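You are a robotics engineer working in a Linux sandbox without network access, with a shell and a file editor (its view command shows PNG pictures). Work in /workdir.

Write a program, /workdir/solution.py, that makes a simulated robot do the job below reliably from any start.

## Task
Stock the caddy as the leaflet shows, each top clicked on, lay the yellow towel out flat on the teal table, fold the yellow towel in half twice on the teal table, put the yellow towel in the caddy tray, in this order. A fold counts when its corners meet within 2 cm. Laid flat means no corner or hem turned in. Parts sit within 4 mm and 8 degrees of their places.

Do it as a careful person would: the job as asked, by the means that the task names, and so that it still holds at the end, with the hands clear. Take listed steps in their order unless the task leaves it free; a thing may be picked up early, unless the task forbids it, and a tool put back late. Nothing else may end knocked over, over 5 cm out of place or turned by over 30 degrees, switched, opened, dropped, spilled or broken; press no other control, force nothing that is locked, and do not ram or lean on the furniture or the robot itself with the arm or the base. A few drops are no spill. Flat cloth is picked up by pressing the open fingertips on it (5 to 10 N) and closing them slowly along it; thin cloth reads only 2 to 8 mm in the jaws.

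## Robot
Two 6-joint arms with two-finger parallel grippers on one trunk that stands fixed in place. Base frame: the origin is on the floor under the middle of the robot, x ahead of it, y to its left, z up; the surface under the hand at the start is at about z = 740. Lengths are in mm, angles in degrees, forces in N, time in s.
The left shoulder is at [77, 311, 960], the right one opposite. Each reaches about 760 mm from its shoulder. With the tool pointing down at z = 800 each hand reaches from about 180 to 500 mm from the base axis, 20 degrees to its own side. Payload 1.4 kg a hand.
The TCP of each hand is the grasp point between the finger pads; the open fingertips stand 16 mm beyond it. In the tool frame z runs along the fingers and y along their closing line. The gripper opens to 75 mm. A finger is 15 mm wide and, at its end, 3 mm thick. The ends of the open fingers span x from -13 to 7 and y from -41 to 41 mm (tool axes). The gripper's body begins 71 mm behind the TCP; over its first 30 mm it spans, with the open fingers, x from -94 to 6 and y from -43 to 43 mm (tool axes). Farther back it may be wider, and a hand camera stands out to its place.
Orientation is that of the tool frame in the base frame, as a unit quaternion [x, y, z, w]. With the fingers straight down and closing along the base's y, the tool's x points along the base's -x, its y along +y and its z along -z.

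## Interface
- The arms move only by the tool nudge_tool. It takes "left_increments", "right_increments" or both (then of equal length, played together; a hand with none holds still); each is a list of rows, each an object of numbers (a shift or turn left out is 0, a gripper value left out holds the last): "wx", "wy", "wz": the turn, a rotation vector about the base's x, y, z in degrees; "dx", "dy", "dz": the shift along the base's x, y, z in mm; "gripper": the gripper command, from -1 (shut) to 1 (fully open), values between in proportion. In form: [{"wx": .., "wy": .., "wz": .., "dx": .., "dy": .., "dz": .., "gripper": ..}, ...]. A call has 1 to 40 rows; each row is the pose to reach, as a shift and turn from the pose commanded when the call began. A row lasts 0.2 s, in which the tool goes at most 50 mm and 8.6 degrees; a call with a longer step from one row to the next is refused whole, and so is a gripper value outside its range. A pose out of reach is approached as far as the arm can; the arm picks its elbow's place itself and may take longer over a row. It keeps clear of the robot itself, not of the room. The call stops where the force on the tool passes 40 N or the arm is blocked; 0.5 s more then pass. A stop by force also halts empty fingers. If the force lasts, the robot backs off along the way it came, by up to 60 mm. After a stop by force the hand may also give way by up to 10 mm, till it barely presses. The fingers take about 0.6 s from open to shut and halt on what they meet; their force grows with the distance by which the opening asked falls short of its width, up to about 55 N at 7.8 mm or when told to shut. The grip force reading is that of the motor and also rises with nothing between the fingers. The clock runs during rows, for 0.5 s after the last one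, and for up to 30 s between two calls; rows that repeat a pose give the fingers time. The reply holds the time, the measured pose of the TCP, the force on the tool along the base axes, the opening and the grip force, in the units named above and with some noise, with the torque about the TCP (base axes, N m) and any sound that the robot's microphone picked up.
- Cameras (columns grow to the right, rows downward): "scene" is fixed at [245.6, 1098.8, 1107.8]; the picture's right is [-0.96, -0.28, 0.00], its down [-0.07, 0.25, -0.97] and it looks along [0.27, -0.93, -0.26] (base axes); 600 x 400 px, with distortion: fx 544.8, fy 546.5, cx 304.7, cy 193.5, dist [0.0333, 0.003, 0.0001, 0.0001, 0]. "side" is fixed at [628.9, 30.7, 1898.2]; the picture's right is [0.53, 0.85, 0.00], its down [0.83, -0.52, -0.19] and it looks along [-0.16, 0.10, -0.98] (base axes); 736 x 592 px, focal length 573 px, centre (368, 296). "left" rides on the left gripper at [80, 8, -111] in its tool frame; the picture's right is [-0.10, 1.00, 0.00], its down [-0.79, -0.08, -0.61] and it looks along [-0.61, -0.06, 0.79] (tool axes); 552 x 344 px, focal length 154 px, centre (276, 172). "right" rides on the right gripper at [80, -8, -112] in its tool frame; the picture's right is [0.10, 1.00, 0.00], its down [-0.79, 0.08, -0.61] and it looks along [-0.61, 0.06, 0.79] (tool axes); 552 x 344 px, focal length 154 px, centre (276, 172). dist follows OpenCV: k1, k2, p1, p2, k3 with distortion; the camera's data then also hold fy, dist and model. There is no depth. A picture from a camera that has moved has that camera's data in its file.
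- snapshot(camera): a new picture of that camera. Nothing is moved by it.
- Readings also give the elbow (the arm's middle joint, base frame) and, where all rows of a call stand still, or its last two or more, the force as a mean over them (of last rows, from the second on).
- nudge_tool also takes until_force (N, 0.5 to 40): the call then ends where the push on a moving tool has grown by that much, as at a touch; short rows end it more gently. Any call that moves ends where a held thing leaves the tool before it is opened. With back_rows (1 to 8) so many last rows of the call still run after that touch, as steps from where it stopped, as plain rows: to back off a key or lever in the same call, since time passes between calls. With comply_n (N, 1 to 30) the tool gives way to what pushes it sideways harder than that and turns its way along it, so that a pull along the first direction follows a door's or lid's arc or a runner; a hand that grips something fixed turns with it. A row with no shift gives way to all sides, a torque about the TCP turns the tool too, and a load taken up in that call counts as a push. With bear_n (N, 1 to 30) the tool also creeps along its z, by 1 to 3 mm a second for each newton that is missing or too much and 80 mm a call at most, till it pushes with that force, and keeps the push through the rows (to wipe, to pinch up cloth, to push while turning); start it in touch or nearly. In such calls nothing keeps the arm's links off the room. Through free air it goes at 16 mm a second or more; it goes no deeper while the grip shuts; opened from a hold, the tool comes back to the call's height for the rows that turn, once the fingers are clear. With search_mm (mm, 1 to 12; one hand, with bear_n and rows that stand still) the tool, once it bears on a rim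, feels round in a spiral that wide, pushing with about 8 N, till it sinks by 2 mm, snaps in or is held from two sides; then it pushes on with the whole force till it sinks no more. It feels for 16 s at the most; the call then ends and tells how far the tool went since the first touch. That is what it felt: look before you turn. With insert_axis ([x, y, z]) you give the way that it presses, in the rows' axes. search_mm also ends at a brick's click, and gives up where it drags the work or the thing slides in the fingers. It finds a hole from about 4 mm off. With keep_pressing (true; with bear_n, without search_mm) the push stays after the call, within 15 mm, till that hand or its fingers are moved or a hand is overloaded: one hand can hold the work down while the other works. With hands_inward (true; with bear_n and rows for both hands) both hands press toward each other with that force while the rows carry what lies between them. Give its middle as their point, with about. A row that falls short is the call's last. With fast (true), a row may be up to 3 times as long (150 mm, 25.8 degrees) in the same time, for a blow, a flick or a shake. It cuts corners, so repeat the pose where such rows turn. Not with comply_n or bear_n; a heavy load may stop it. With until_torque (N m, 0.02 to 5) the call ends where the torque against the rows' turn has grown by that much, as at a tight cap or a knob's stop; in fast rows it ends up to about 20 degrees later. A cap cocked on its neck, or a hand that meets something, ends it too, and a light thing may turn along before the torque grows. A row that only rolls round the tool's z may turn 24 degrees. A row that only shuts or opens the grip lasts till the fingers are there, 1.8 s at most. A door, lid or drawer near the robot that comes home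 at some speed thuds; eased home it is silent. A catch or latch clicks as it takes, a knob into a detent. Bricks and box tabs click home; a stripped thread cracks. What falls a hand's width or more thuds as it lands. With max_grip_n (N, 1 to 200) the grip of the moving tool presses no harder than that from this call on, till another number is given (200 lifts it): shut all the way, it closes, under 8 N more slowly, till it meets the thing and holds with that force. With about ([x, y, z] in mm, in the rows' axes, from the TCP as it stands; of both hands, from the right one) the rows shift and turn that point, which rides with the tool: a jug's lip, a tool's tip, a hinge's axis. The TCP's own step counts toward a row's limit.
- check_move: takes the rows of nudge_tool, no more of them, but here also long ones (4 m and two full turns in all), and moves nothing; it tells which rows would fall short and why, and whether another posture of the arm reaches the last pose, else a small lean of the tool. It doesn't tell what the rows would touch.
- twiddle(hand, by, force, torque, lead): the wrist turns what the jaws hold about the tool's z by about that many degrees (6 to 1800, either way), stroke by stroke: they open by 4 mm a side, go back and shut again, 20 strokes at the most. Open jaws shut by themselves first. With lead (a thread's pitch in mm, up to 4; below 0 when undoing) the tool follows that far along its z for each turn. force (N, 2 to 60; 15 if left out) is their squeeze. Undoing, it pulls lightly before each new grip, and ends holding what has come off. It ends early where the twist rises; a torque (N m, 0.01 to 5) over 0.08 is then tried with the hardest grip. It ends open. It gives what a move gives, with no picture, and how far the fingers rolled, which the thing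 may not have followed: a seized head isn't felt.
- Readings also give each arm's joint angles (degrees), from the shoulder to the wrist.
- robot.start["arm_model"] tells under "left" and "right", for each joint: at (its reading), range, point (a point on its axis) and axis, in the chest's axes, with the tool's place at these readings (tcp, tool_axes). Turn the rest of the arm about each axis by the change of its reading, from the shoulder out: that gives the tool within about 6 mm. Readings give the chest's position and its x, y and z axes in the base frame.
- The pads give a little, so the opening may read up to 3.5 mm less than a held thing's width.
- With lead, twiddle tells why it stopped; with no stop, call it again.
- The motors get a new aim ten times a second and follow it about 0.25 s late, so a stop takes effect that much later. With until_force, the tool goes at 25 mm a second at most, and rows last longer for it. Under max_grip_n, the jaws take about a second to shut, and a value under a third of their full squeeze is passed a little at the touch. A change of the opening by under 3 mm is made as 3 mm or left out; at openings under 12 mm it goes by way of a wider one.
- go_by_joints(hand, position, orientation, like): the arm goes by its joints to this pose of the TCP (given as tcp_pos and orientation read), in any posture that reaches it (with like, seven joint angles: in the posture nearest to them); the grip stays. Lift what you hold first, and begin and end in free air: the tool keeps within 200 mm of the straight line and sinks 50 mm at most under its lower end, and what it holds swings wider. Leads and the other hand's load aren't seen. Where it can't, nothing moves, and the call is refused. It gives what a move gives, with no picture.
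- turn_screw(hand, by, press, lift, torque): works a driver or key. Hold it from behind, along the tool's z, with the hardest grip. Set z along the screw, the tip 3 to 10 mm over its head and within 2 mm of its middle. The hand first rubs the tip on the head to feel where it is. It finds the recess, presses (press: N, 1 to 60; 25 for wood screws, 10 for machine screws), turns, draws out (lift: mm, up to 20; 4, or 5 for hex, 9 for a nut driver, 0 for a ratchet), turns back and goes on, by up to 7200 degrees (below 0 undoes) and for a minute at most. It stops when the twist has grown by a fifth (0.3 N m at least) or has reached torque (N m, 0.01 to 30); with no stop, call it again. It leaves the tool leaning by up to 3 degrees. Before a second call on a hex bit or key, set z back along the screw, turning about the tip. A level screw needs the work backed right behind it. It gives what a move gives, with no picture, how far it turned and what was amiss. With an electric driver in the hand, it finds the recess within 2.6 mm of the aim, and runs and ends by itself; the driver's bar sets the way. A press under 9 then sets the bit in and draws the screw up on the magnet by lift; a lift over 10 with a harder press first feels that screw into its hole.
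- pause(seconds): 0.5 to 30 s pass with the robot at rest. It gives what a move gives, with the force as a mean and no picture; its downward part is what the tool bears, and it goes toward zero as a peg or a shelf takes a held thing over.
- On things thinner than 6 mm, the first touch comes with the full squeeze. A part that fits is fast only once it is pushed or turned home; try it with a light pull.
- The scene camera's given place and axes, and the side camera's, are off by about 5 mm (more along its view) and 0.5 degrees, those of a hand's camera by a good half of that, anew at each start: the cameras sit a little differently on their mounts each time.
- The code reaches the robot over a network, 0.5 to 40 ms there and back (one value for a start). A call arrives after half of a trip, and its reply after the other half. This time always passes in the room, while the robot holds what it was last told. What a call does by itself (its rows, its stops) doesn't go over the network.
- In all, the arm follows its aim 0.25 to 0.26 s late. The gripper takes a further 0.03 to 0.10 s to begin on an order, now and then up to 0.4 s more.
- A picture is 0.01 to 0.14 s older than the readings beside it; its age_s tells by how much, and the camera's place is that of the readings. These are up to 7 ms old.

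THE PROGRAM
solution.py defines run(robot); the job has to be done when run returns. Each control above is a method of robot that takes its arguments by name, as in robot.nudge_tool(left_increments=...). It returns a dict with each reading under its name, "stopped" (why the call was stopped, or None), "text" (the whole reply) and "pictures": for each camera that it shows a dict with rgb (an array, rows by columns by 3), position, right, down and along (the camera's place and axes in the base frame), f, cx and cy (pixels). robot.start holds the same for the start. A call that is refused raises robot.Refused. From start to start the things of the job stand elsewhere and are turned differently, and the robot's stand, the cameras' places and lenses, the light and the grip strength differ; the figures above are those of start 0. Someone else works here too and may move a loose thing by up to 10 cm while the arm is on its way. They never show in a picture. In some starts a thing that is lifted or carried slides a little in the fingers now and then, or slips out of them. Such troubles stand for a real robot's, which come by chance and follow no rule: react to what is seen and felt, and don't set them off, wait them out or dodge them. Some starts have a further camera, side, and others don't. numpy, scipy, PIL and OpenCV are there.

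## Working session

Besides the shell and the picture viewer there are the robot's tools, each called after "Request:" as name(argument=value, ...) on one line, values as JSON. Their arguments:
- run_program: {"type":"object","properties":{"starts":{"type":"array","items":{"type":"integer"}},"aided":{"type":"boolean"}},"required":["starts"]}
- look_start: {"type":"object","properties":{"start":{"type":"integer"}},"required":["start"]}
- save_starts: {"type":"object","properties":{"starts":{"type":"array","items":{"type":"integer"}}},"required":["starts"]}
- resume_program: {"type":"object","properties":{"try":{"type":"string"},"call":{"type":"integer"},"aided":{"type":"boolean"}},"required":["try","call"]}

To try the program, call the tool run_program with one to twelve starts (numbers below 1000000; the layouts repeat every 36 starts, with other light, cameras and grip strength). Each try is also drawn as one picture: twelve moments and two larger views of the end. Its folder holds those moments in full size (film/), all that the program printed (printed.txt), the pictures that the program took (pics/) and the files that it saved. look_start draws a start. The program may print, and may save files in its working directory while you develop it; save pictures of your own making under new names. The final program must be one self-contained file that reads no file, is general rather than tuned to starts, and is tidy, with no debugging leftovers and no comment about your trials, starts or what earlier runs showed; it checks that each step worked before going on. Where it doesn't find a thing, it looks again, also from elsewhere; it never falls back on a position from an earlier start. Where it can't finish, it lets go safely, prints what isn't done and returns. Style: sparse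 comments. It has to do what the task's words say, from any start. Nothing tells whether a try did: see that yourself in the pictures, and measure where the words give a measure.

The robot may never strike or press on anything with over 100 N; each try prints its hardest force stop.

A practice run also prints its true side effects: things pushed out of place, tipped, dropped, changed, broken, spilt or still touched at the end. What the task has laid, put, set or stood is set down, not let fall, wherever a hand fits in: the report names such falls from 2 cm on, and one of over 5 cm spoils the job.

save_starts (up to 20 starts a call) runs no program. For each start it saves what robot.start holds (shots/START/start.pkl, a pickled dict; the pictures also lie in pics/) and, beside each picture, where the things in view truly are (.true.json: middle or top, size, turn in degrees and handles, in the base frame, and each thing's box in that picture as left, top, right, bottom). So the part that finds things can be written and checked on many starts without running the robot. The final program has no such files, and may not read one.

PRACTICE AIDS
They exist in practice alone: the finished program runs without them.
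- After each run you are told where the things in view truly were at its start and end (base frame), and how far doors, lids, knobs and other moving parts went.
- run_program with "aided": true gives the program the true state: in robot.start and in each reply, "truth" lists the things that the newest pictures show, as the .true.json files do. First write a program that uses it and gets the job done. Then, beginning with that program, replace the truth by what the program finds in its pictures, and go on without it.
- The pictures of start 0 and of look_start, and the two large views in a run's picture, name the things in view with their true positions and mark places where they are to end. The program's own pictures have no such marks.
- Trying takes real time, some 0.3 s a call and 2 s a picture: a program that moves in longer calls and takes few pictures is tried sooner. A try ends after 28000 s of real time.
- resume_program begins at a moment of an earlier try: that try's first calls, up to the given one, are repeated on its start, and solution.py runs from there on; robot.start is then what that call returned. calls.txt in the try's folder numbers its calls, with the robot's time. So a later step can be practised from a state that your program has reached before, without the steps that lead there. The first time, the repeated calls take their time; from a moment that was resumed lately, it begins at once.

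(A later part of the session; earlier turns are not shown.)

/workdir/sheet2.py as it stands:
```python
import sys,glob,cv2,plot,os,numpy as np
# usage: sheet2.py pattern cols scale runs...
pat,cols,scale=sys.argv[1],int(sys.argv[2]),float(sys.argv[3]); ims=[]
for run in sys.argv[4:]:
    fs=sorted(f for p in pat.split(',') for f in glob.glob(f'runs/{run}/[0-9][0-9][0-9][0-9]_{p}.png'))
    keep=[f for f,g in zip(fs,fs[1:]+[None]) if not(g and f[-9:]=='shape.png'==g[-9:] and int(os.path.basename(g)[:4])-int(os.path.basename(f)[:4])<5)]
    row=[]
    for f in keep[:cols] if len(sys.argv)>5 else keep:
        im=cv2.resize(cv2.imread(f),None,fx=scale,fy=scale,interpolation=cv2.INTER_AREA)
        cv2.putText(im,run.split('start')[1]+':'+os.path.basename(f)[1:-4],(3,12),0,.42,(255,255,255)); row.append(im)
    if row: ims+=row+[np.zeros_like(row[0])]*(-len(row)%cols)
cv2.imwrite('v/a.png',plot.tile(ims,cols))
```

Request:
run_program(starts=[0,1,2,3,4,5,6,12,15,18,22,27], aided=true)

```text
start 0: the program ran to its end; ended at 506 s after 332 calls; force stops 0; side effects: none; picture: runs/013_start0/film.png
truly, at the start (base frame, mm): wax tin middle [382.0, 108.0, 760.0], turned 0.0 degrees; wax applicator middle [652.0, 172.0, 759.0], turned -18.0 degrees; polish bottle middle [520.0, 111.0, 789.0], turned -108.0 degrees; wax tin lid middle [603.0, -18.0, 746.0], turned 128.0 degrees; polish cap middle [366.0, -45.0, 750.0], turned -174.0 degrees; applicator grip middle [449.0, 77.0, 754.0], turned 172.0 degrees; yellow towel middle [484.0, -262.0, 760.0], its own corners [[474.0, -260.0, 742.0], [427.0, -414.0, 764.0], [571.0, -333.0, 761.0], [520.0, -117.0, 743.0]], 36% lying open; teal table top [591.0, 0.0, 740.0], turned -90.0 degrees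; caddy tray top [420.0, 340.0, 748.0], turned -90.0 degrees; waxing caddy middle [420.0, 305.0, 755.0], turned -90.0 degrees
truly, at the end (base frame, mm): wax tin middle [348.0, 191.0, 768.0], turned -4.0 degrees; wax applicator middle [421.0, 192.0, 767.0], turned -54.0 degrees; polish bottle middle [492.0, 192.0, 797.0], turned -100.0 degrees; wax tin lid middle [348.0, 191.0, 784.0], turned 161.0 degrees; polish cap middle [492.0, 192.0, 842.0], turned -139.0 degrees; applicator grip middle [421.0, 192.0, 790.0], turned -180.0 degrees; yellow towel middle [440.0, -66.0, 743.0], its own corners [[593.0, 100.0, 746.0], [613.0, -220.0, 743.0], [291.0, -238.0, 743.0], [268.0, 88.0, 743.0]], 100% lying open; teal table top [591.0, 0.0, 740.0], turned -90.0 degrees; caddy tray top [420.0, 340.0, 748.0], turned -90.0 degrees; waxing caddy middle [420.0, 305.0, 755.0], turned -90.0 degrees

start 1: the program ran to its end; ended at 416 s after 263 calls; force stops 0; side effects: none; picture: runs/013_start1/film.png
truly, at the start (base frame, mm): wax tin middle [453.0, -47.0, 760.0], turned 180.0 degrees; wax applicator middle [251.0, 84.0, 759.0], turned 173.0 degrees; polish bottle middle [398.0, 85.0, 789.0], turned -176.0 degrees; wax tin lid middle [370.0, -4.0, 746.0], turned 10.0 degrees; polish cap middle [296.0, 28.0, 750.0], turned 14.0 degrees; applicator grip middle [491.0, 131.0, 754.0], turned -27.0 degrees; yellow towel middle [350.0, -308.0, 762.0], its own corners [[354.0, -295.0, 743.0], [233.0, -405.0, 755.0], [391.0, -390.0, 783.0], [445.0, -209.0, 744.0]], 29% lying open; teal table top [491.0, 0.0, 740.0], turned -90.0 degrees; caddy tray top [320.0, 340.0, 748.0], turned -90.0 degrees; waxing caddy middle [320.0, 305.0, 755.0], turned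 -90.0 degrees
truly, at the end (base frame, mm): wax tin middle [247.0, 193.0, 768.0], turned 147.0 degrees; wax applicator middle [319.0, 193.0, 767.0], turned -147.0 degrees; polish bottle middle [391.0, 193.0, 797.0], turned -162.0 degrees; wax tin lid middle [247.0, 193.0, 784.0], turned -35.0 degrees; polish cap middle [391.0, 193.0, 842.0], turned 46.0 degrees; applicator grip middle [319.0, 193.0, 790.0], turned -119.0 degrees; yellow towel middle [348.0, 324.0, 767.0], its own corners [[250.0, 386.0, 759.0], [259.0, 271.0, 754.0], [307.0, 361.0, 751.0], [250.0, 394.0, 751.0]], 28% lying open; teal table top [491.0, 0.0, 740.0], turned -90.0 degrees; caddy tray top [320.0, 340.0, 748.0], turned -90.0 degrees; waxing caddy middle [320.0, 305.0, 755.0], turned -90.0 degrees; leaflet middle [600.0, 447.0, 873.0], turned -93.0 degrees

start 2: the program ran to its end; ended at 601 s after 339 calls; force stops 0; side effects: none; picture: runs/013_start2/film.png
truly, at the start (base frame, mm): wax tin middle [636.0, -157.0, 760.0], turned -37.0 degrees; wax applicator middle [383.0, -191.0, 759.0], turned 64.0 degrees; polish bottle middle [556.0, 4.0, 789.0], turned -73.0 degrees; wax tin lid middle [475.0, -114.0, 746.0], turned 28.0 degrees; polish cap middle [345.0, -83.0, 750.0], turned -77.0 degrees; applicator grip middle [573.0, -86.0, 754.0], turned -3.0 degrees; yellow towel middle [450.0, -425.0, 761.0], its own corners [[450.0, -418.0, 742.0], [383.0, -529.0, 764.0], [519.0, -501.0, 770.0], [494.0, -282.0, 743.0]], 34% lying open; teal table top [541.0, -150.0, 740.0], turned -90.0 degrees; caddy tray top [370.0, 190.0, 748.0], turned -90.0 degrees; waxing caddy middle [370.0, 155.0, 755.0], turned -90.0 degrees
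truly, at the end (base frame, mm): wax tin middle [308.0, 43.0, 768.0], turned 45.0 degrees; wax applicator middle [379.0, 45.0, 767.0], turned 82.0 degrees; polish bottle middle [462.0, 54.0, 801.0], turned -76.0 degrees; wax tin lid middle [308.0, 43.0, 784.0], turned -44.0 degrees; polish cap middle [473.0, 60.0, 845.0], turned -58.0 degrees; applicator grip middle [379.0, 45.0, 790.0], turned 77.0 degrees; yellow towel middle [364.0, 164.0, 768.0], its own corners [[318.0, 199.0, 751.0], [293.0, 250.0, 775.0], [306.0, 263.0, 768.0], [315.0, 244.0, 750.0]], 23% lying open; teal table top [541.0, -150.0, 740.0], turned -90.0 degrees; caddy tray top [374.0, 194.0, 748.0], turned -88.0 degrees; waxing caddy middle [376.0, 159.0, 755.0], turned -88.0 degrees; leaflet middle [681.0, 277.0, 873.0], turned -72.0 degrees

start 3: the program ran to its end; ended at 437 s after 287 calls; force stops 0; side effects: none; picture: runs/013_start3/film.png
truly, at the start (base frame, mm): wax tin middle [300.0, 143.0, 760.0], turned 19.0 degrees; wax applicator middle [495.0, 80.0, 759.0], turned -177.0 degrees; polish bottle middle [265.0, 5.0, 789.0], turned -171.0 degrees; wax tin lid middle [420.0, 87.0, 746.0], turned -86.0 degrees; polish cap middle [367.0, 1.0, 750.0], turned 164.0 degrees; applicator grip middle [199.0, 134.0, 754.0], turned 93.0 degrees; yellow towel middle [334.0, -258.0, 761.0], its own corners [[336.0, -256.0, 742.0], [286.0, -397.0, 743.0], [429.0, -332.0, 753.0], [367.0, -108.0, 743.0]], 35% lying open; teal table top [491.0, 50.0, 740.0], turned -90.0 degrees; caddy tray top [320.0, 390.0, 748.0], turned -90.0 degrees; waxing caddy middle [320.0, 355.0, 755.0], turned -90.0 degrees; leaflet middle [636.0, 372.0, 873.0], turned -93.0 degrees
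truly, at the end (base frame, mm): wax tin middle [247.0, 242.0, 768.0], turned 6.0 degrees; wax applicator middle [319.0, 243.0, 767.0], turned -148.0 degrees; polish bottle middle [391.0, 242.0, 797.0], turned -125.0 degrees; wax tin lid middle [247.0, 242.0, 784.0], turned -148.0 degrees; polish cap middle [391.0, 242.0, 842.0], turned -161.0 degrees; applicator grip middle [319.0, 243.0, 790.0], turned 35.0 degrees; yellow towel middle [362.0, -30.0, 754.0], its own corners [[294.0, -114.0, 749.0], [448.0, -154.0, 743.0], [493.0, -102.0, 759.0], [337.0, 54.0, 746.0]], 38% lying open; teal table top [491.0, 50.0, 740.0], turned -90.0 degrees; caddy tray top [320.0, 390.0, 748.0], turned -90.0 degrees; wheel cleaner bottle middle [750.0, -340.0, 846.0], turned -80.0 degrees; tire shine can middle [750.0, -450.0, 839.0], turned -89.0 degrees
Not done: no free way for the left hand

start 4: the program ran to its end; ended at 410 s after 272 calls; force stops 0; side effects: none; picture: runs/013_start4/film.png
truly, at the start (base frame, mm): wax tin middle [393.0, -69.0, 760.0], turned 145.0 degrees; wax applicator middle [433.0, 62.0, 759.0], turned 13.0 degrees; polish bottle middle [515.0, 84.0, 789.0], turned -35.0 degrees; wax tin lid middle [542.0, -6.0, 746.0], turned -95.0 degrees; polish cap middle [662.0, -65.0, 750.0], turned 154.0 degrees; applicator grip middle [641.0, 38.0, 754.0], turned -167.0 degrees; yellow towel middle [506.0, -260.0, 758.0], its own corners [[504.0, -254.0, 743.0], [470.0, -413.0, 743.0], [637.0, -328.0, 743.0], [534.0, -105.0, 743.0]], 39% lying open; teal table top [641.0, 0.0, 740.0], turned -90.0 degrees; caddy tray top [470.0, 340.0, 748.0], turned -90.0 degrees; waxing caddy middle [470.0, 305.0, 755.0], turned -90.0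 degrees
truly, at the end (base frame, mm): wax tin middle [399.0, 193.0, 768.0], turned 146.0 degrees; wax applicator middle [471.0, 192.0, 767.0], turned 45.0 degrees; polish bottle middle [541.0, 192.0, 797.0], turned -23.0 degrees; wax tin lid middle [399.0, 193.0, 784.0], turned -124.0 degrees; polish cap middle [541.0, 192.0, 842.0], turned -136.0 degrees; applicator grip middle [471.0, 192.0, 790.0], turned -158.0 degrees; yellow towel middle [499.0, -97.0, 743.0], its own corners [[665.0, -252.0, 743.0], [349.0, -268.0, 748.0], [330.0, 59.0, 744.0], [658.0, 67.0, 745.0]], 100% lying open; teal table top [641.0, 0.0, 740.0], turned -90.0 degrees; caddy tray top [470.0, 340.0, 748.0], turned -90.0 degrees; waxing caddy middle [470.0, 305.0, 755.0], turned -90.0 degrees

start 5: the program ran to its end; ended at 573 s after 345 calls; force stops 0; side effects: none; picture: runs/013_start5/film.png
truly, at the start (base frame, mm): wax tin middle [319.0, 152.0, 760.0], turned 83.0 degrees; wax applicator middle [598.0, 13.0, 759.0], turned 107.0 degrees; polish bottle middle [521.0, 123.0, 789.0], turned 114.0 degrees; wax tin lid middle [391.0, 65.0, 746.0], turned 131.0 degrees; polish cap middle [359.0, -47.0, 750.0], turned 43.0 degrees; applicator grip middle [391.0, 166.0, 754.0], turned 180.0 degrees; yellow towel middle [450.0, -236.0, 762.0], its own corners [[446.0, -222.0, 743.0], [428.0, -378.0, 743.0], [548.0, -271.0, 767.0], [436.0, -70.0, 743.0]], 32% lying open; teal table top [541.0, 50.0, 740.0], turned -90.0 degrees; caddy tray top [370.0, 390.0, 748.0], turned -90.0 degrees; waxing caddy middle [370.0, 355.0, 755.0], turned -90.0 degrees; leaflet middle [611.0, 411.0, 873.0], turned -95.0 degrees
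truly, at the end (base frame, mm): wax tin middle [299.0, 243.0, 768.0], turned 70.0 degrees; wax applicator middle [369.0, 243.0, 767.0], turned 167.0 degrees; polish bottle middle [441.0, 242.0, 797.0], turned 126.0 degrees; wax tin lid middle [299.0, 243.0, 784.0], turned 153.0 degrees; polish cap middle [441.0, 242.0, 842.0], turned 87.0 degrees; applicator grip middle [369.0, 243.0, 790.0], turned -155.0 degrees; yellow towel middle [340.0, 60.0, 753.0], its own corners [[447.0, 40.0, 743.0], [230.0, -26.0, 750.0], [424.0, 30.0, 742.0], [423.0, 56.0, 796.0]], 36% lying open; teal table top [541.0, 50.0, 740.0], turned -90.0 degrees; caddy tray top [370.0, 390.0, 748.0], turned -90.0 degrees; waxing caddy middle [370.0, 355.0, 755.0], turned -90.0 degrees; leaflet middle [611.0, 411.0, 873.0], turned -95.0 degrees
Not done: the towel does not lie flat

start 6: the program ran to its end; ended at 491 s after 351 calls; force stops 0; side effects: wk towel on the floor; picture: runs/013_start6/film.png
truly, at the start (base frame, mm): wax tin middle [408.0, 51.0, 760.0], turned 51.0 degrees; wax applicator middle [492.0, -54.0, 759.0], turned -90.0 degrees; polish bottle middle [561.0, 113.0, 789.0], turned 72.0 degrees; wax tin lid middle [344.0, -53.0, 746.0], turned -87.0 degrees; polish cap middle [250.0, -9.0, 750.0], turned 172.0 degrees; applicator grip middle [265.0, -84.0, 754.0], turned -42.0 degrees; yellow towel middle [368.0, -283.0, 760.0], its own corners [[370.0, -282.0, 743.0], [299.0, -427.0, 746.0], [451.0, -365.0, 743.0], [419.0, -139.0, 743.0]], 36% lying open; teal table top [541.0, -50.0, 740.0], turned -90.0 degrees; caddy tray top [370.0, 290.0, 748.0], turned -90.0 degrees; waxing caddy middle [370.0, 255.0, 755.0], turned -90.0 degrees
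truly, at the end (base frame, mm): wax tin middle [299.0, 142.0, 768.0], turned 38.0 degrees; wax applicator middle [370.0, 143.0, 767.0], turned -78.0 degrees; polish bottle middle [442.0, 142.0, 797.0], turned 71.0 degrees; wax tin lid middle [299.0, 142.0, 784.0], turned -70.0 degrees; polish cap middle [442.0, 142.0, 842.0], turned -135.0 degrees; applicator grip middle [370.0, 143.0, 790.0], turned -8.0 degrees; yellow towel middle [174.0, -220.0, 29.0], its own corners [[122.0, -104.0, 98.0], [247.0, -194.0, 14.0], [257.0, -369.0, 14.0], [171.0, -237.0, 4.0]], 36% lying open; teal table top [541.0, -50.0, 740.0], turned -90.0 degrees; caddy tray top [370.0, 290.0, 748.0], turned -90.0 degrees; waxing caddy middle [370.0, 255.0, 755.0], turned -90.0 degrees
Not done: the towel does not lie flat

start 12: the program ran to its end; ended at 566 s after 339 calls; force stops 0; side effects: none; picture: runs/013_start12/film.png
truly, at the start (base frame, mm): wax tin middle [594.0, 9.0, 760.0], turned -84.0 degrees; wax applicator middle [352.0, -172.0, 759.0], turned -154.0 degrees; polish bottle middle [493.0, -17.0, 789.0], turned 85.0 degrees; wax tin lid middle [580.0, -131.0, 746.0], turned 56.0 degrees; polish cap middle [282.0, -22.0, 750.0], turned -131.0 degrees; applicator grip middle [260.0, -243.0, 754.0], turned -145.0 degrees; yellow towel middle [386.0, -383.0, 762.0], its own corners [[391.0, -398.0, 743.0], [283.0, -458.0, 751.0], [387.0, -489.0, 755.0], [499.0, -285.0, 743.0]], 31% lying open; teal table top [541.0, -100.0, 740.0], turned -90.0 degrees; caddy tray top [370.0, 240.0, 748.0], turned -90.0 degrees; waxing caddy middle [370.0, 205.0, 755.0], turned -90.0 degrees; leaflet middle [674.0, 308.0, 873.0], turned -82.0 degrees
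truly, at the end (base frame, mm): wax tin middle [298.0, 92.0, 768.0], turned -60.0 degrees; wax applicator middle [371.0, 93.0, 767.0], turned -130.0 degrees; polish bottle middle [449.0, 95.0, 801.0], turned 94.0 degrees; wax tin lid middle [298.0, 92.0, 784.0], turned 17.0 degrees; polish cap middle [457.0, 98.0, 845.0], turned -96.0 degrees; applicator grip middle [371.0, 93.0, 790.0], turned -109.0 degrees; yellow towel middle [434.0, -172.0, 744.0], its own corners [[324.0, -330.0, 743.0], [589.0, -337.0, 743.0], [601.0, -20.0, 750.0], [336.0, -6.0, 743.0]], 89% lying open; teal table top [541.0, -100.0, 740.0], turned -90.0 degrees; caddy tray top [370.0, 240.0, 748.0], turned -90.0 degrees; waxing caddy middle [370.0, 205.0, 755.0], turned -90.0 degrees; wheel cleaner bottle middle [800.0, -490.0, 846.0], turned -80.0 degrees; leaflet middle [674.0, 308.0, 873.0], turned -82.0 degrees; tire shine can middle [800.0, -600.0, 839.0], turned -89.0 degrees; car wash bottle middle [800.0, -700.0, 846.0], turned -98.0 degrees
Not done: the towel does not lie flat

start 15: the program ran to its end; ended at 541 s after 327 calls; force stops 0; side effects: none; picture: runs/013_start15/film.png
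truly, at the start (base frame, mm): wax tin middle [472.0, -56.0, 760.0], turned 91.0 degrees; wax applicator middle [279.0, -165.0, 759.0], turned 37.0 degrees; polish bottle middle [356.0, -88.0, 789.0], turned 84.0 degrees; wax tin lid middle [443.0, -169.0, 746.0], turned 59.0 degrees; polish cap middle [534.0, -95.0, 750.0], turned 118.0 degrees; applicator grip middle [206.0, -72.0, 754.0], turned 10.0 degrees; yellow towel middle [350.0, -427.0, 763.0], its own corners [[351.0, -413.0, 743.0], [307.0, -553.0, 746.0], [431.0, -504.0, 765.0], [407.0, -286.0, 743.0]], 32% lying open; teal table top [491.0, -150.0, 740.0], turned -90.0 degrees; caddy tray top [320.0, 190.0, 748.0], turned -90.0 degrees; waxing caddy middle [320.0, 155.0, 755.0], turned -90.0 degrees
truly, at the end (base frame, mm): wax tin middle [249.0, 42.0, 768.0], turned 33.0 degrees; wax applicator middle [319.0, 42.0, 767.0], turned 72.0 degrees; polish bottle middle [393.0, 42.0, 797.0], turned 99.0 degrees; wax tin lid middle [249.0, 42.0, 784.0], turned 65.0 degrees; polish cap middle [393.0, 42.0, 842.0], turned 174.0 degrees; applicator grip middle [319.0, 42.0, 790.0], turned -26.0 degrees; yellow towel middle [334.0, 109.0, 780.0], its own corners [[310.0, 263.0, 751.0], [260.0, 122.0, 774.0], [233.0, 8.0, 789.0], [244.0, 128.0, 754.0]], 27% lying open; teal table top [491.0, -150.0, 740.0], turned -90.0 degrees; caddy tray top [320.0, 190.0, 748.0], turned -90.0 degrees; waxing caddy middle [320.0, 155.0, 755.0], turned -90.0 degrees; leaflet middle [612.0, 272.0, 873.0], turned -96.0 degrees

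start 18: the program ran to its end; ended at 392 s after 253 calls; force stops 0; side effects: none; picture: runs/013_start18/film.png
truly, at the start (base frame, mm): wax tin middle [435.0, 205.0, 760.0], turned -82.0 degrees; wax applicator middle [298.0, 147.0, 759.0], turned 13.0 degrees; polish bottle middle [538.0, 116.0, 789.0], turned 142.0 degrees; wax tin lid middle [652.0, 163.0, 746.0], turned 30.0 degrees; polish cap middle [451.0, 68.0, 750.0], turned -2.0 degrees; applicator grip middle [426.0, 126.0, 754.0], turned 81.0 degrees; yellow towel middle [474.0, -172.0, 759.0], its own corners [[467.0, -170.0, 742.0], [414.0, -322.0, 743.0], [565.0, -242.0, 748.0], [512.0, -24.0, 743.0]], 39% lying open; teal table top [591.0, 100.0, 740.0], turned -90.0 degrees; caddy tray top [420.0, 440.0, 748.0], turned -90.0 degrees; waxing caddy middle [420.0, 405.0, 755.0], turned -90.0 degrees
truly, at the end (base frame, mm): wax tin middle [348.0, 292.0, 768.0], turned -99.0 degrees; wax applicator middle [420.0, 292.0, 767.0], turned 45.0 degrees; polish bottle middle [492.0, 291.0, 797.0], turned 163.0 degrees; wax tin lid middle [348.0, 292.0, 784.0], turned 103.0 degrees; polish cap middle [492.0, 291.0, 842.0], turned 30.0 degrees; applicator grip middle [420.0, 292.0, 790.0], turned 106.0 degrees; yellow towel middle [435.0, 423.0, 771.0], its own corners [[346.0, 519.0, 775.0], [392.0, 348.0, 765.0], [439.0, 466.0, 751.0], [374.0, 505.0, 750.0]], 24% lying open; teal table top [591.0, 100.0, 740.0], turned -90.0 degrees; caddy tray top [420.0, 440.0, 748.0], turned -90.0 degrees; waxing caddy middle [420.0, 405.0, 755.0], turned -90.0 degrees; leaflet middle [720.0, 500.0, 873.0], turned -87.0 degrees

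start 22: the program ran to its end; ended at 91 s after 54 calls; force stops 0; side effects: none; picture: runs/013_start22/film.png
truly, at the start (base frame, mm): wax tin middle [407.0, -58.0, 760.0], turned 60.0 degrees; wax applicator middle [583.0, -83.0, 759.0], turned -60.0 degrees; polish bottle middle [314.0, -51.0, 789.0], turned -20.0 degrees; wax tin lid middle [593.0, -193.0, 746.0], turned -128.0 degrees; polish cap middle [310.0, -177.0, 750.0], turned -24.0 degrees; applicator grip middle [337.0, -277.0, 754.0], turned -151.0 degrees; yellow towel middle [380.0, -392.0, 763.0], its own corners [[392.0, -392.0, 743.0], [316.0, -500.0, 750.0], [433.0, -476.0, 764.0], [470.0, -283.0, 743.0]], 28% lying open; teal table top [591.0, -150.0, 740.0], turned -90.0 degrees; caddy tray top [420.0, 190.0, 748.0], turned -90.0 degrees; waxing caddy middle [420.0, 155.0, 755.0], turned -90.0 degrees
truly, at the end (base frame, mm): wax tin middle [410.0, -59.0, 760.0], turned 59.0 degrees; wax applicator middle [583.0, -83.0, 759.0], turned -60.0 degrees; polish bottle middle [365.0, -16.0, 760.0], turned -78.0 degrees; wax tin lid middle [593.0, -193.0, 746.0], turned -128.0 degrees; polish cap middle [310.0, -177.0, 750.0], turned -24.0 degrees; applicator grip middle [337.0, -277.0, 754.0], turned -151.0 degrees; yellow towel middle [380.0, -392.0, 763.0], its own corners [[392.0, -392.0, 743.0], [316.0, -500.0, 750.0], [433.0, -476.0, 764.0], [470.0, -283.0, 743.0]], 28% lying open; teal table top [591.0, -150.0, 740.0], turned -90.0 degrees; caddy tray top [420.0, 190.0, 748.0], turned -90.0 degrees; waxing caddy middle [420.0, 155.0, 755.0], turned -90.0 degrees; leaflet middle [785.0, 244.0, 873.0], turned -81.0 degrees
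Not done: the bottle is not to be found

start 27: the program ran to its end; ended at 534 s after 304 calls; force stops 0; side effects: none; picture: runs/013_start27/film.png
truly, at the start (base frame, mm): wax tin middle [556.0, 148.0, 760.0], turned -15.0 degrees; wax applicator middle [419.0, -24.0, 759.0], turned -153.0 degrees; polish bottle middle [722.0, 80.0, 789.0], turned -124.0 degrees; wax tin lid middle [589.0, 34.0, 746.0], turned -99.0 degrees; polish cap middle [365.0, 111.0, 750.0], turned 121.0 degrees; applicator grip middle [450.0, 59.0, 754.0], turned -23.0 degrees; yellow towel middle [555.0, -204.0, 761.0], its own corners [[564.0, -210.0, 743.0], [430.0, -293.0, 753.0], [583.0, -288.0, 780.0], [653.0, -107.0, 743.0]], 31% lying open; teal table top [641.0, 50.0, 740.0], turned -90.0 degrees; caddy tray top [470.0, 390.0, 748.0], turned -90.0 degrees; waxing caddy middle [470.0, 355.0, 755.0], turned -90.0 degrees
truly, at the end (base frame, mm): wax tin middle [398.0, 243.0, 768.0], turned -23.0 degrees; wax applicator middle [470.0, 243.0, 767.0], turned -119.0 degrees; polish bottle middle [542.0, 241.0, 797.0], turned -126.0 degrees; wax tin lid middle [398.0, 243.0, 784.0], turned -23.0 degrees; polish cap middle [542.0, 241.0, 842.0], turned 145.0 degrees; applicator grip middle [470.0, 243.0, 790.0], turned 1.0 degrees; yellow towel middle [477.0, 336.0, 773.0], its own corners [[441.0, 341.0, 751.0], [522.0, 224.0, 823.0], [535.0, 456.0, 759.0], [502.0, 429.0, 750.0]], 28% lying open; teal table top [641.0, 50.0, 740.0], turned -90.0 degrees; caddy tray top [470.0, 390.0, 748.0], turned -90.0 degrees; waxing caddy middle [470.0, 355.0, 755.0], turned -90.0 degrees; leaflet middle [752.0, 381.0, 873.0], turned -82.0 degrees
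```

```bash
cd /workdir; for s in 0 1 4 18; do echo "=== $s"; awk '/checkpoint flatten/{f=1} f' runs/013_start$s/notes.txt | grep -v "^\[.*\] pair\|agrees\|checkpoint" | cut -c1-230; done
```

```text
=== 0
[197 266s 537r] shape (470 -260 2) (423 -414 24) (567 -333 21) (516 -117 3) open 0.36 top 65.00 area 0.35
[197 266s 537r] flat? [181.3 244.9 191.9 143.5] stray 42.04 area 0.35 [100.  113.1  97.4 133.4]
[200 269s 544r] take left yaw -16 tilt 37 al 0.87 bite 36.00 [483.1 -97.2] moved [ 3.9 -0.4] angle 100 true 3 at [ 29.  -19.1   3. ]
[200 269s 544r] take right yaw -12 tilt 0 al 0.97 bite 36.00 [ 421.7 -414.4] moved [ 4.1 -3.4] angle 101 true 1 at [-2.8  4.2 24. ]
[202 281s 591r] shut [(5.0, array([3.4, 2.2, 2.9]), np.float64(9.2)), (4.6, array([-0.7, -4.8,  0.7]), np.float64(10.0))]
[205 283s 601r] taken [('left', 5.0, array([ 487., -132.,    9.])), ('right', 4.0, array([ 434., -387.,    6.]))] (470 -260 2) (424 -386 25) (567 -333 21) (511 -120 7)
[214 300s 668r] stretch 431.48 418.39 [ 0.7 -1.8 -0.7] [0.8 3.4 0.8]
[217 300s 672r] taut [('left', 4.6, array([271.,  89., 376.])), ('right', 4.0, array([ 266., -330.,  374.]))] (256 -123 165) (254 -327 390) (319 -107 248) (288 99 365)
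[220 308s 706r] laid [('left', 4.6, array([583.,  78.,   9.])), ('right', 4.0, array([ 579., -327.,    6.]))] (364 -128 5) (569 -326 26) (489 -112 3) (601 78 3)
[227 321s 735r] shape (364 -106 5) (607 -323 3) (488 -92 3) (611 82 3) open 0.66 top 29.00 area 0.68
[227 321s 735r] flat? [0. 0. 0. 0.] stray inf area 0.68 None
[230 325s 742r] take left yaw -56 tilt 18 al 0.87 bite 25.00 [ 360.1 -107.8] moved [0.8 1. ] angle 90 true 0 at [3.1 1.1 5. ]
[230 325s 742r] take right yaw -2 tilt 25 al 0.97 bite 25.00 [ 610.3 -330. ] moved [-2.  4.] angle 89 true 1 at [-1.3  3.3  3. ]
[232 337s 775r] shut [(5.0, array([-5.7, -3.9,  1.3]), np.float64(8.3)), (3.0, array([ 0.4, -3.5,  0.1]), np.float64(8.3))]
[235 338s 784r] taken [('left', 2.6, array([391., -95.,   7.])), ('right', 3.0, array([ 606., -303.,    6.]))] (387 -92 5) (602 -305 8) (488 -91 3) (607 80 3)
[238 347s 815r] stretch 337.46 319.17 [ 0.2 -1.7 -1.2] [ 0.   3.4 -0.7]
[241 347s 818r] taut [('left', 2.3, array([271.,  83., 376.])), ('right', 2.6, array([ 266., -236.,  377.]))] (271 85 375) (264 -233 382) (268 -230 63) (256 90 63)
[241 347s 818r] UNREACHED right [ 195.  -236.3] 380
[242 348s 823r] short ['right hand out of reach, approached as far as the arm can: row 2 (row 2: joint 4 at its end (1 is at the shoulder); short by 5.0 mm and 1.0 degrees)']
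[246 357s 854r] laid [('left', 2.3, array([635.,  82.,  54.])), ('right', 3.0, array([ 575., -232.,    3.]))] (635 85 54) (569 -222 8) (269 -156 3) (394 110 3)
[259 372s 888r] shape (665 75 3) (586 -240 8) (276 -162 3) (394 110 3) open 0.99 top 19.00 area 1.00
[259 372s 888r] flat? [330.4 329.7 294.6 346.6] stray 32.06 area 1.00 [ 95.9  93.   96.5 133. ]
[262 386s 906r] short ['left hand out of reach, approached as far as the arm can: row 17 (row 17: the arm would meet the other arm; short by 31.0 mm and 3.0 degrees)']
[265 388s 910r] take left yaw -55 tilt 18 al 1.00 bite 25.00 [ 271.6 -164.8] moved [ 1.2 -1.1] angle 96 true 2 at [3.2 4.3 3. ]
[265 388s 910r] take right yaw 32 tilt 18 al 1.00 bite 25.00 [ 592.2 -245. ] moved [-2.8  1.7] angle 92 true 1 at [-3.4  3.6  8. ]
[266 389s 912r] short ['left hand out of reach, approached as far as the arm can: row 1 (row 1: the arm would meet the other arm; short by 40.0 mm and 2.0 degrees)']
[267 390s 914r] short ['left hand out of reach, approached as far as the arm can: row 2 (row 2: the arm would meet the other arm; short by 4.0 mm and 0.0 degrees)']
[268 391s 915r] short ['left hand out of reach, approached as far as the arm can: row 1 (row 1: the arm would meet the other arm; short by 41.0 mm and 1.0 degrees)']
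[268 391s 915r] shut [(31.7, array([ 23.7,  59.2, 180.4]), np.float64(0.9)), (31.7, array([ 12.2, -16.4,  80. ]), np.float64(0.7))]
[269 392s 916r] short ['left hand out of reach, approached as far as the arm can: row 1 (row 1: the arm would meet the other arm; short by 38.0 mm and 1.0 degrees)']
[272 394s 920r] taken [('left', 0.0, array([317., -92., 177.])), ('right', 0.0, array([ 593., -238.,   84.]))] (665 75 3) (586 -240 8) (276 -162 3) (394 110 3)
[273 395s 922r] short ['left hand out of reach, approached as far as the arm can: row 1 (row 1: the arm would meet the other arm; short by 12.0 mm and 0.0 degrees)']
[287 415s 954r] shape (665 75 3) (586 -240 8) (276 -162 3) (394 110 3) open 0.99 top 19.00 area 1.00
[287 415s 954r] flat? [326.8 330.4 300.9 353.3] stray 28.68 area 1.00 [98.8 93.9 95.9 87.2]
[292 426s 968r] take left yaw -14 tilt 43 al 0.71 bite 34.00 [671.2  75.4] moved [-1.  -0.1] angle 95 true 0 at [-5.2  0.   3. ]
[292 426s 968r] take right yaw 18 tilt 18 al 0.97 bite 25.00 [ 591.2 -245.1] moved [-1.3  0.7] angle 91 true 1 at [-3.9  4.8  8. ]
[294 437s 1000r] shut [(4.6, array([2.4, 2. , 0. ]), np.float64(8.3)), (3.3, array([ 2.4, -1.6,  0.3]), np.float64(8.0))]
[298 441s 1017r] taken [('left', 4.6, array([654.,  52.,   6.])), ('right', 3.0, array([ 580., -222.,    7.]))] (657 53 6) (576 -226 8) (275 -161 3) (395 110 3)
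[301 450s 1056r] stretch 315.71 297.48 [ 1.2 -1.8  1.1] [0.2 3.1 1.3]
[304 450s 1060r] taut [('left', 4.6, array([271.,  86., 378.])), ('right', 3.0, array([ 271., -212.,  377.]))] (271 84 377) (269 -212 378) (229 -203 67) (254 117 91)
[307 458s 1101r] laid [('left', 4.6, array([584.,  80.,   6.])), ('right', 3.0, array([ 581., -210.,    6.]))] (584 80 4) (578 -211 8) (261 -222 3) (262 105 3)
[311 464s 1114r] shape (585 101 3) (587 -224 5) (261 -222 3) (262 105 3) open 1.00 top 8.00 area 1.01
[311 464s 1114r] flat? [335.2 329.3 334.4 344.2] stray 6.28 area 1.01 [98.5 92.5 88.  88.7]
[311 464s 1115r] fold plans [21, 49]
[316 471s 1125r] take left yaw -18 tilt 25 al 0.87 bite 25.00 [594.7 103.1] moved [-2.5 -0.2] angle 87 true 0 at [-7.1 -1.6  3. ]
[316 471s 1125r] take right yaw 33 tilt 18 al 0.97 bite 25.00 [ 593.4 -226.2] moved [-2.6  1.2] angle 92 true 1 at [-3.7  1.3  5. ]
[318 483s 1156r] shut [(3.6, array([1.3, 1.5, 1.2]), np.float64(9.1)), (2.3, array([ 2.7, -2.3,  0.7]), np.float64(9.0))]
[321 484s 1164r] taken [('left', 3.3, array([580.,  82.,   8.])), ('right', 2.3, array([ 574., -207.,    9.]))] (573 86 11) (572 -210 10) (262 -222 3) (263 105 3)
[321 484s 1164r] arch left twist -147.58 1 end [270.6  91.3]
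[321 484s 1164r] arch right twist 115.56 1 end [ 273.  -210.8]
[322 486s 1169r] stopped: stopped in row 4 (left hand): the held thing left the tool; the commanded pose is now the measured one
[322 486s 1169r] ABANDON [('left', 0.0), ('right', 2.3)]
[332 506s 1205r] shape (589 100 6) (609 -220 3) (287 -238 3) (264 88 3) open 1.00 top 9.00 area 1.01
[332 506s 1205r] half? [333.9 324.7 335.8 334.4] stray 5.44
=== 1
[161 202s 407r] shape (353 -293 3) (232 -403 15) (390 -388 43) (444 -207 4) open 0.29 top 66.00 area 0.29
[161 202s 407r] flat? [182.3 216.9 189.1 138.8] stray 30.28 area 0.29 [ 62.9 117.9 100.8  82.2]
[164 206s 416r] take left yaw -35 tilt 37 al 0.97 bite 36.00 [ 429.7 -168.9] moved [1.3 0.3] angle 95 true 3 at [ 13.5 -38.8   4. ]
[164 206s 416r] take right yaw -70 tilt 0 al 0.97 bite 36.00 [ 232.9 -412.8] moved [-3.9  1.3] angle 77 true 1 at [ 3.4  8.1 15. ]
[166 218s 468r] shut [(3.9, array([4.3, 1.5, 2.6]), np.float64(9.4)), (3.6, array([-4.5, -2. ,  1.8]), np.float64(10.8))]
[169 220s 481r] taken [('left', 3.9, array([ 420., -199.,   10.])), ('right', 3.3, array([ 259., -398.,   11.]))] (353 -293 3) (258 -401 22) (391 -390 39) (447 -197 10)
[179 238s 554r] stretch 438.92 425.51 [-0.2 -1.4  0.4] [-0.6  3.4 -1.6]
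[182 238s 559r] taut [('left', 3.8, array([272.,  89., 376.])), ('right', 3.3, array([ 267., -336.,  377.]))] (255 -119 166) (267 -338 393) (312 -92 219) (294 86 355)
[185 246s 593r] laid [('left', 3.8, array([549.,  77.,   6.])), ('right', 3.2, array([ 549., -335.,    9.]))] (321 -131 5) (551 -336 21) (406 -93 3) (543 100 3)
[192 258s 615r] shape (321 -124 5) (581 -322 7) (407 -89 3) (517 132 3) open 0.63 top 19.00 area 0.64
[192 258s 615r] flat? [0. 0. 0. 0.] stray inf area 0.64 None
[195 264s 623r] take left yaw 6 tilt 10 al 1.00 bite 25.00 [520.7 139.8] moved [-2.6 -4.7] angle 94 true 3 at [-0.6 -3.5  3. ]
[195 264s 623r] take right yaw -54 tilt 0 al 0.87 bite 25.00 [ 318.5 -123.5] moved [ 0.3 -0.5] angle 94 true 0 at [ 2.7 -0.4  5. ]
[197 276s 659r] shut [(4.1, array([-2.1,  3.9,  0.7]), np.float64(9.7)), (4.0, array([-2.6, -2.2,  2. ]), np.float64(11.3))]
[200 277s 669r] taken [('left', 3.9, array([518., 112.,   7.])), ('right', 2.1, array([ 339., -115.,   10.]))] (341 -118 12) (578 -323 7) (406 -88 3) (518 114 7)
[203 285s 695r] stretch 329.59 316.48 [ 0.3 -0.8 -0.9] [0.4 2.1 0.5]
[206 285s 698r] taut [('left', 3.6, array([270.,  85., 377.])), ('right', 2.0, array([ 267., -231.,  378.]))] (274 -233 387) (274 -247 79) (260 76 73) (264 79 378)
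[209 293s 727r] laid [('left', 3.6, array([547.,  80.,   8.])), ('right', 2.0, array([ 548., -227.,    9.]))] (554 -227 13) (258 -242 3) (252 86 4) (540 76 9)
[213 301s 743r] shape (581 -236 10) (259 -242 3) (252 86 4) (578 80 9) open 0.99 top 11.00 area 1.00
[213 301s 743r] flat? [334.9 325.1 337.5 342.6] stray 10.04 area 1.00 [95.3 84.4 95.1 87.3]
[213 301s 744r] fold plans [20, 59]
[218 309s 754r] take left yaw -37 tilt 25 al 0.97 bite 25.00 [588.4  82.4] moved [-4.2 -2.4] angle 97 true 3 at [-5.7 -0.4  9. ]
[218 309s 754r] take right yaw 14 tilt 18 al 0.87 bite 25.00 [ 592.2 -242.7] moved [-0.8  2.9] angle 83 true 0 at [-9.9  3.4 10. ]
[220 321s 782r] shut [(2.8, array([3.6, 2.7, 0.8]), np.float64(8.9)), (2.4, array([ 2.4, -4.5,  1.9]), np.float64(8.6))]
[223 322s 790r] taken [('left', 2.6, array([566.,  63.,   7.])), ('right', 2.2, array([ 580., -220.,    7.]))] (573 -223 12) (259 -242 3) (256 86 4) (563 68 15)
[223 322s 790r] arch left twist -109.59 1 end [266.6  72.8]
[223 322s 790r] arch right twist 154.88 1 end [ 266.3 -228. ]
[227 329s 817r] over [('left', 2.6, array([269.,  65.,   9.])), ('right', 2.2, array([ 269., -223.,    9.]))] (275 -233 16) (254 -240 3) (253 86 4) (273 69 18)
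[228 331s 823r] short ["left hand out of reach, approached as far as the arm can: row 1 (row 1: the arm would meet the robot's body; short by 15.0 mm and 0.0 degrees)"]
[231 336s 833r] shape (264 -241 13) (254 -241 3) (257 82 4) (268 76 13) open 0.52 top 21.00 area 0.53
[231 336s 833r] half? [173.9 329.3 175.4 327.4] stray 4.49
[234 342s 841r] take right yaw 0 tilt 0 al 1.00 bite 28 [ 338.6 -243.9] moved [ 1.3 -0. ] angle 178 true 0 at [-75.4   2.6  13. ]
[236 354s 877r] shut [(8.3, array([ 0.8, -2.9,  4.3]), np.float64(12.2))]
[238 356s 885r] taken [('right', 8.2, array([ 339., -217.,   10.]))] (271 -242 16) (265 -242 3) (257 82 4) (268 76 13)
[238 356s 885r] arch right twist -0.84 1 end [342.2  56.5]
[241 362s 906r] over [('right', 8.2, array([342.,  54.,  17.]))] (269 65 36) (255 47 26) (255 89 4) (266 83 13)
[248 374s 927r] shape (267 74 19) (255 46 25) (255 88 4) (267 83 13) open 0.29 top 56.00 area 0.28
[248 374s 927r] quarter? [176.4 171.5 172.1 185.5] stray 3.22
[251 381s 935r] take left yaw -14 tilt 0 al 0.97 bite 36 [338.3  91.5] moved [ 1.5 -0.5] angle 178 true 3 at [-72.3  -8.3  13. ]
[253 392s 988r] shut [(6.2, array([0.2, 5.2, 5.7]), np.float64(12.2))]
[255 394s 1002r] taken [('left', 4.8, array([334.,  60.,  11.]))] (269 78 21) (255 51 25) (256 92 4) (269 85 20)
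[258 402s 1048r] carried [('left', 4.7, array([319., 269., 286.]))] (255 269 278) (257 276 118) (350 343 102) (259 291 281)
[260 408s 1079r] in tray [('left', 4.7, array([318., 395.,  26.]))] (250 392 32) (258 273 14) (306 363 11) (250 398 30)
[263 416s 1096r] end (249 388 19) (258 273 14) (306 363 11) (249 396 11) open 0.28 top 68.00 area 0.28
=== 4
[202 282s 558r] shape (500 -254 3) (466 -413 3) (633 -328 3) (530 -105 3) open 0.39 top 64.00 area 0.39
[202 282s 558r] flat? [156.1 188.  275.  198. ] stray 43.69 area 0.39 [119.8  93.7  67.  100.4]
[205 286s 566r] take left yaw -16 tilt 37 al 0.87 bite 36.00 [503.8 -87.3] moved [4.2 0. ] angle 96 true 3 at [ 22.4 -17.2   3. ]
[205 286s 566r] take right yaw -21 tilt 0 al 1.00 bite 36.00 [ 464.1 -417.5] moved [ 0.1 -0.2] angle 93 true 1 at [2.3 5.2 3. ]
[207 298s 610r] shut [(4.3, array([3.6, 3.7, 2.9]), np.float64(10.1)), (4.7, array([-1.8, -6.2,  3.8]), np.float64(9.1))]
[211 302s 626r] taken [('left', 2.9, array([ 510., -119.,   11.])), ('right', 4.3, array([ 474., -388.,    9.]))] (500 -254 2) (473 -389 8) (633 -328 3) (524 -115 16)
[220 318s 686r] stretch 442.23 431.77 [ 0.9 -2.1 -0.9] [ 0.3  3.  -0.5]
[223 318s 690r] taut [('left', 2.9, array([272.,  84., 375.])), ('right', 4.3, array([ 267., -348.,  376.]))] (257 -129 166) (272 -348 381) (314 -107 225) (278 113 361)
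[227 328s 728r] laid [('left', 2.9, array([632.,  75.,   7.])), ('right', 4.3, array([ 631., -345.,    8.]))] (409 -143 5) (636 -344 9) (512 -108 3) (602 110 14)
[234 338s 750r] shape (408 -143 5) (646 -359 3) (511 -111 3) (613 104 3) open 0.65 top 19.00 area 0.69
[234 338s 750r] flat? [0. 0. 0. 0.] stray inf area 0.69 None
[238 345s 759r] take left yaw 2 tilt 31 al 1.00 bite 25.00 [613.6 107.9] moved [-0.8 -0.5] angle 94 true 3 at [ 0.6 -2.9  3. ]
[238 345s 759r] take right yaw -68 tilt 0 al 0.97 bite 25.00 [ 404.2 -145. ] moved [ 0.7 -2.1] angle 90 true 0 at [3.6 4.6 5. ]
[240 352s 778r] shut [(2.2, array([0.2, 4.2, 0.6]), np.float64(8.1)), (2.2, array([-2.7, -1.4,  3.6]), np.float64(10.0))]
[243 353s 785r] taken [('left', 1.8, array([612.,  86.,   7.])), ('right', 2.2, array([ 426., -141.,    9.]))] (425 -139 10) (647 -357 3) (511 -111 3) (610 86 11)
[246 361s 815r] stretch 332.52 321.55 [ 1.  -2.   0.5] [1.2 2.1 1.3]
[249 361s 818r] taut [('left', 1.1, array([271.,  81., 378.])), ('right', 1.8, array([ 266., -240.,  377.]))] (270 -241 383) (275 -265 74) (260 60 59) (265 77 381)
[252 369s 844r] laid [('left', 1.1, array([629.,  77.,   6.])), ('right', 1.8, array([ 633., -236.,   13.]))] (636 -236 16) (343 -267 9) (320 60 4) (627 76 10)
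[259 384s 872r] shape (657 -253 10) (341 -266 8) (323 60 4) (648 70 8) open 1.00 top 11.00 area 1.01
[259 384s 872r] flat? [328.7 326.8 337.9 336.1] stray 6.97 area 1.01 [99.4 96.6 95.  95.2]
[259 384s 873r] fold plans [38, 45]
[262 390s 883r] take left yaw -15 tilt 43 al 0.87 bite 25.00 [659.   71.4] moved [-2.3 -1.2] angle 97 true 3 at [-8.3  0.3  8. ]
[262 390s 883r] take right yaw 20 tilt 37 al 0.87 bite 25.00 [ 668.2 -255.3] moved [-2.1  0.1] angle 96 true 0 at [-8.7  2.7 10. ]
[264 402s 914r] shut [(1.4, array([ 2.7,  1.9, -1. ]), np.float64(8.0)), (4.0, array([ 7.3, -3.9,  3.3]), np.float64(8.3))]
[267 403s 922r] taken [('left', 1.1, array([647.,  51.,   6.])), ('right', 3.2, array([ 658., -235.,    9.]))] (652 -238 7) (345 -268 8) (326 59 4) (647 68 3)
[267 403s 922r] arch left twist -147.23 1 end [332.4  44.7]
[267 403s 922r] arch right twist 144.68 1 end [ 350.6 -247.7]
[268 405s 927r] stopped: stopped in row 5 (right hand): the held thing left the tool; the commanded pose is now the measured one
[268 405s 927r] ABANDON [('left', 0.0), ('right', 0.0)]
[272 410s 935r] shape (661 -252 3) (345 -268 8) (326 59 4) (654 67 5) open 1.00 top 8.00 area 1.01
[272 410s 935r] half? [326.4 324.1 337.5 332.4] stray 6.79
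=== 18
[156 198s 411r] shape (457 -165 2) (404 -317 3) (555 -237 8) (502 -19 3) open 0.39 top 65.00 area 0.39
[156 198s 411r] flat? [184.7 254.9 200.2 147.4] stray 52.42 area 0.39 [ 95.3 122.7  93.9 115.5]
[159 202s 420r] take left yaw -5 tilt 18 al 0.97 bite 25.00 [473.9   2.8] moved [3.8 1. ] angle 92 true 3 at [ 24.6 -22.3   3. ]
[159 202s 420r] take right yaw -15 tilt 0 al 0.97 bite 25.00 [ 402.4 -321.9] moved [ 0.3 -0.2] angle 95 true 1 at [1.5 5.6 3. ]
[161 214s 466r] shut [(4.4, array([0.4, 3.7, 2.7]), np.float64(9.4)), (3.5, array([-1.2, -4. ,  2.6]), np.float64(9.1))]
[164 216s 478r] taken [('left', 4.4, array([478., -17.,   9.])), ('right', 3.2, array([ 410., -302.,   10.]))] (457 -165 2) (411 -301 15) (559 -234 7) (503 -13 3)
[174 233s 549r] stretch 472.53 459.81 [-0.5 -1.7  0.1] [-1.1  1.7 -0.8]
[177 233s 554r] taut [('left', 4.4, array([271.,  88., 377.])), ('right', 3.0, array([ 268., -372.,  375.]))] (262 -142 161) (272 -367 383) (304 -108 221) (287 100 359)
[180 242s 588r] laid [('left', 4.1, array([576.,  78.,   8.])), ('right', 3.0, array([ 575., -370.,    7.]))] (354 -154 5) (580 -366 14) (440 -114 3) (560 99 3)
[184 248s 603r] shape (354 -143 5) (602 -352 8) (441 -107 3) (558 109 3) open 0.62 top 18.00 area 0.67
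[184 248s 603r] flat? [0. 0. 0. 0.] stray inf area 0.67 None
[187 254s 612r] take left yaw -11 tilt 18 al 0.97 bite 25.00 [557.4 115.5] moved [ 3.2 -2.7] angle 90 true 3 at [-2.4 -3.3  3. ]
[187 254s 612r] take right yaw -70 tilt 0 al 0.97 bite 25.00 [ 350.5 -144.6] moved [ 0.3 -2.1] angle 90 true 0 at [3.4 4.2 5. ]
[189 266s 649r] shut [(3.0, array([1.1, 4.1, 0.2]), np.float64(8.4)), (3.7, array([-2.5, -0.4,  2.4]), np.float64(10.3))]
[192 268s 658r] taken [('left', 2.8, array([559.,  91.,   7.])), ('right', 1.8, array([ 373., -140.,   10.]))] (374 -140 11) (602 -352 8) (440 -107 3) (558 93 10)
[195 276s 684r] stretch 331.89 315.11 [ 0.7 -1.9  0.4] [ 0.4  3.  -1.8]
[198 276s 687r] taut [('left', 2.8, array([273.,  84., 379.])), ('right', 1.8, array([ 268., -231.,  377.]))] (274 -233 381) (268 -252 72) (262 73 63) (270 83 382)
[202 286s 725r] laid [('left', 2.8, array([577.,  80.,   6.])), ('right', 1.8, array([ 576., -226.,   13.]))] (583 -227 17) (284 -254 3) (270 75 3) (574 80 11)
[206 293s 740r] shape (608 -235 9) (283 -254 3) (269 75 3) (593 86 10) open 1.00 top 12.00 area 1.02
[206 293s 740r] flat? [337.2 325.8 335.  343.7] stray 5.71 area 1.02 [91.8 88.5 99.2 93.8]
[206 293s 741r] fold plans [24, 45]
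[211 300s 752r] take left yaw -32 tilt 25 al 0.97 bite 25.00 [602.   87.8] moved [ 0.1 -3.1] angle 100 true 3 at [-8.9  1.8 10. ]
[211 300s 752r] take right yaw 34 tilt 25 al 0.97 bite 25.00 [ 618.  -237.6] moved [-3.6  2.4] angle 90 true 0 at [-6.2  0.7  9. ]
[213 312s 783r] shut [(2.3, array([ 2.7,  3.1, -0.3]), np.float64(7.8)), (2.8, array([ 2.7, -3.8,  1.8]), np.float64(8.6))]
[216 314s 792r] taken [('left', 2.3, array([586.,  68.,   6.])), ('right', 2.8, array([ 596., -217.,    7.]))] (595 -218 11) (285 -253 3) (272 75 3) (581 74 6)
[216 314s 792r] arch left twist -113.57 1 end [283.1  59.6]
[216 314s 792r] arch right twist 121.01 1 end [ 294.5 -243.6]
[220 320s 821r] over [('left', 2.1, array([291.,  44.,  13.])), ('right', 2.8, array([ 299., -235.,    9.]))] (303 -238 14) (282 -253 3) (271 75 3) (303 50 15)
[224 328s 835r] shape (292 -251 13) (282 -252 3) (269 73 3) (275 69 19) open 0.52 top 21.00 area 0.53
[224 328s 835r] half? [176.1 332.2 166.4 338.1] stray 6.76
[227 334s 843r] take right yaw 2 tilt 0 al 1.00 bite 28 [ 368.9 -251.4] moved [1.  0.3] angle 178 true 0 at [-77.7   0.6  13. ]
[229 341s 864r] shut [(3.2, array([-0.4, -2.2,  5.3]), np.float64(11.7))]
[231 343s 874r] taken [('right', 2.8, array([ 368., -225.,   11.]))] (306 -249 20) (294 -254 3) (269 72 3) (275 67 19)
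[231 343s 874r] arch right twist -1.13 1 end [357.1  55.5]
[234 349s 899r] over [('right', 2.8, array([357.,  52.,  17.]))] (304 36 53) (259 -79 23) (268 73 3) (273 68 19)
[238 356s 914r] shape (285 75 15) (260 -79 25) (268 74 3) (272 69 16) open 0.31 top 44.00 area 0.32
[238 356s 914r] quarter? [180.2 172.5 169.2 236.6] stray 18.57
[241 363s 923r] take left yaw -8 tilt 0 al 0.97 bite 36 [349.7  82.6] moved [ 2.6 -1.5] angle 178 true 0 at [-67.1  -5.6  15. ]
[243 370s 946r] shut [(5.8, array([0.7, 6.3, 5.6]), np.float64(11.7))]
[245 371s 955r] taken [('left', 5.5, array([351.,  50.,  12.]))] (289 75 31) (259 -74 25) (268 78 3) (278 76 18)
[248 379s 989r] carried [('left', 5.3, array([407., 384., 286.]))] (344 398 298) (375 363 109) (400 463 104) (358 432 280)
[250 386s 1034r] in tray [('left', 5.3, array([408., 509.,  26.]))] (343 522 49) (382 352 24) (429 471 11) (364 510 10)
[253 392s 1053r] end (336 524 35) (382 353 25) (429 471 11) (364 510 10) open 0.24 top 76.00 area 0.32
```

```bash
cd /workdir; python3 sheet2.py shape,end 7 0.62 013_start0 013_start1 013_start2 013_start3 013_start4 013_start5
```

```text
(no output)
```

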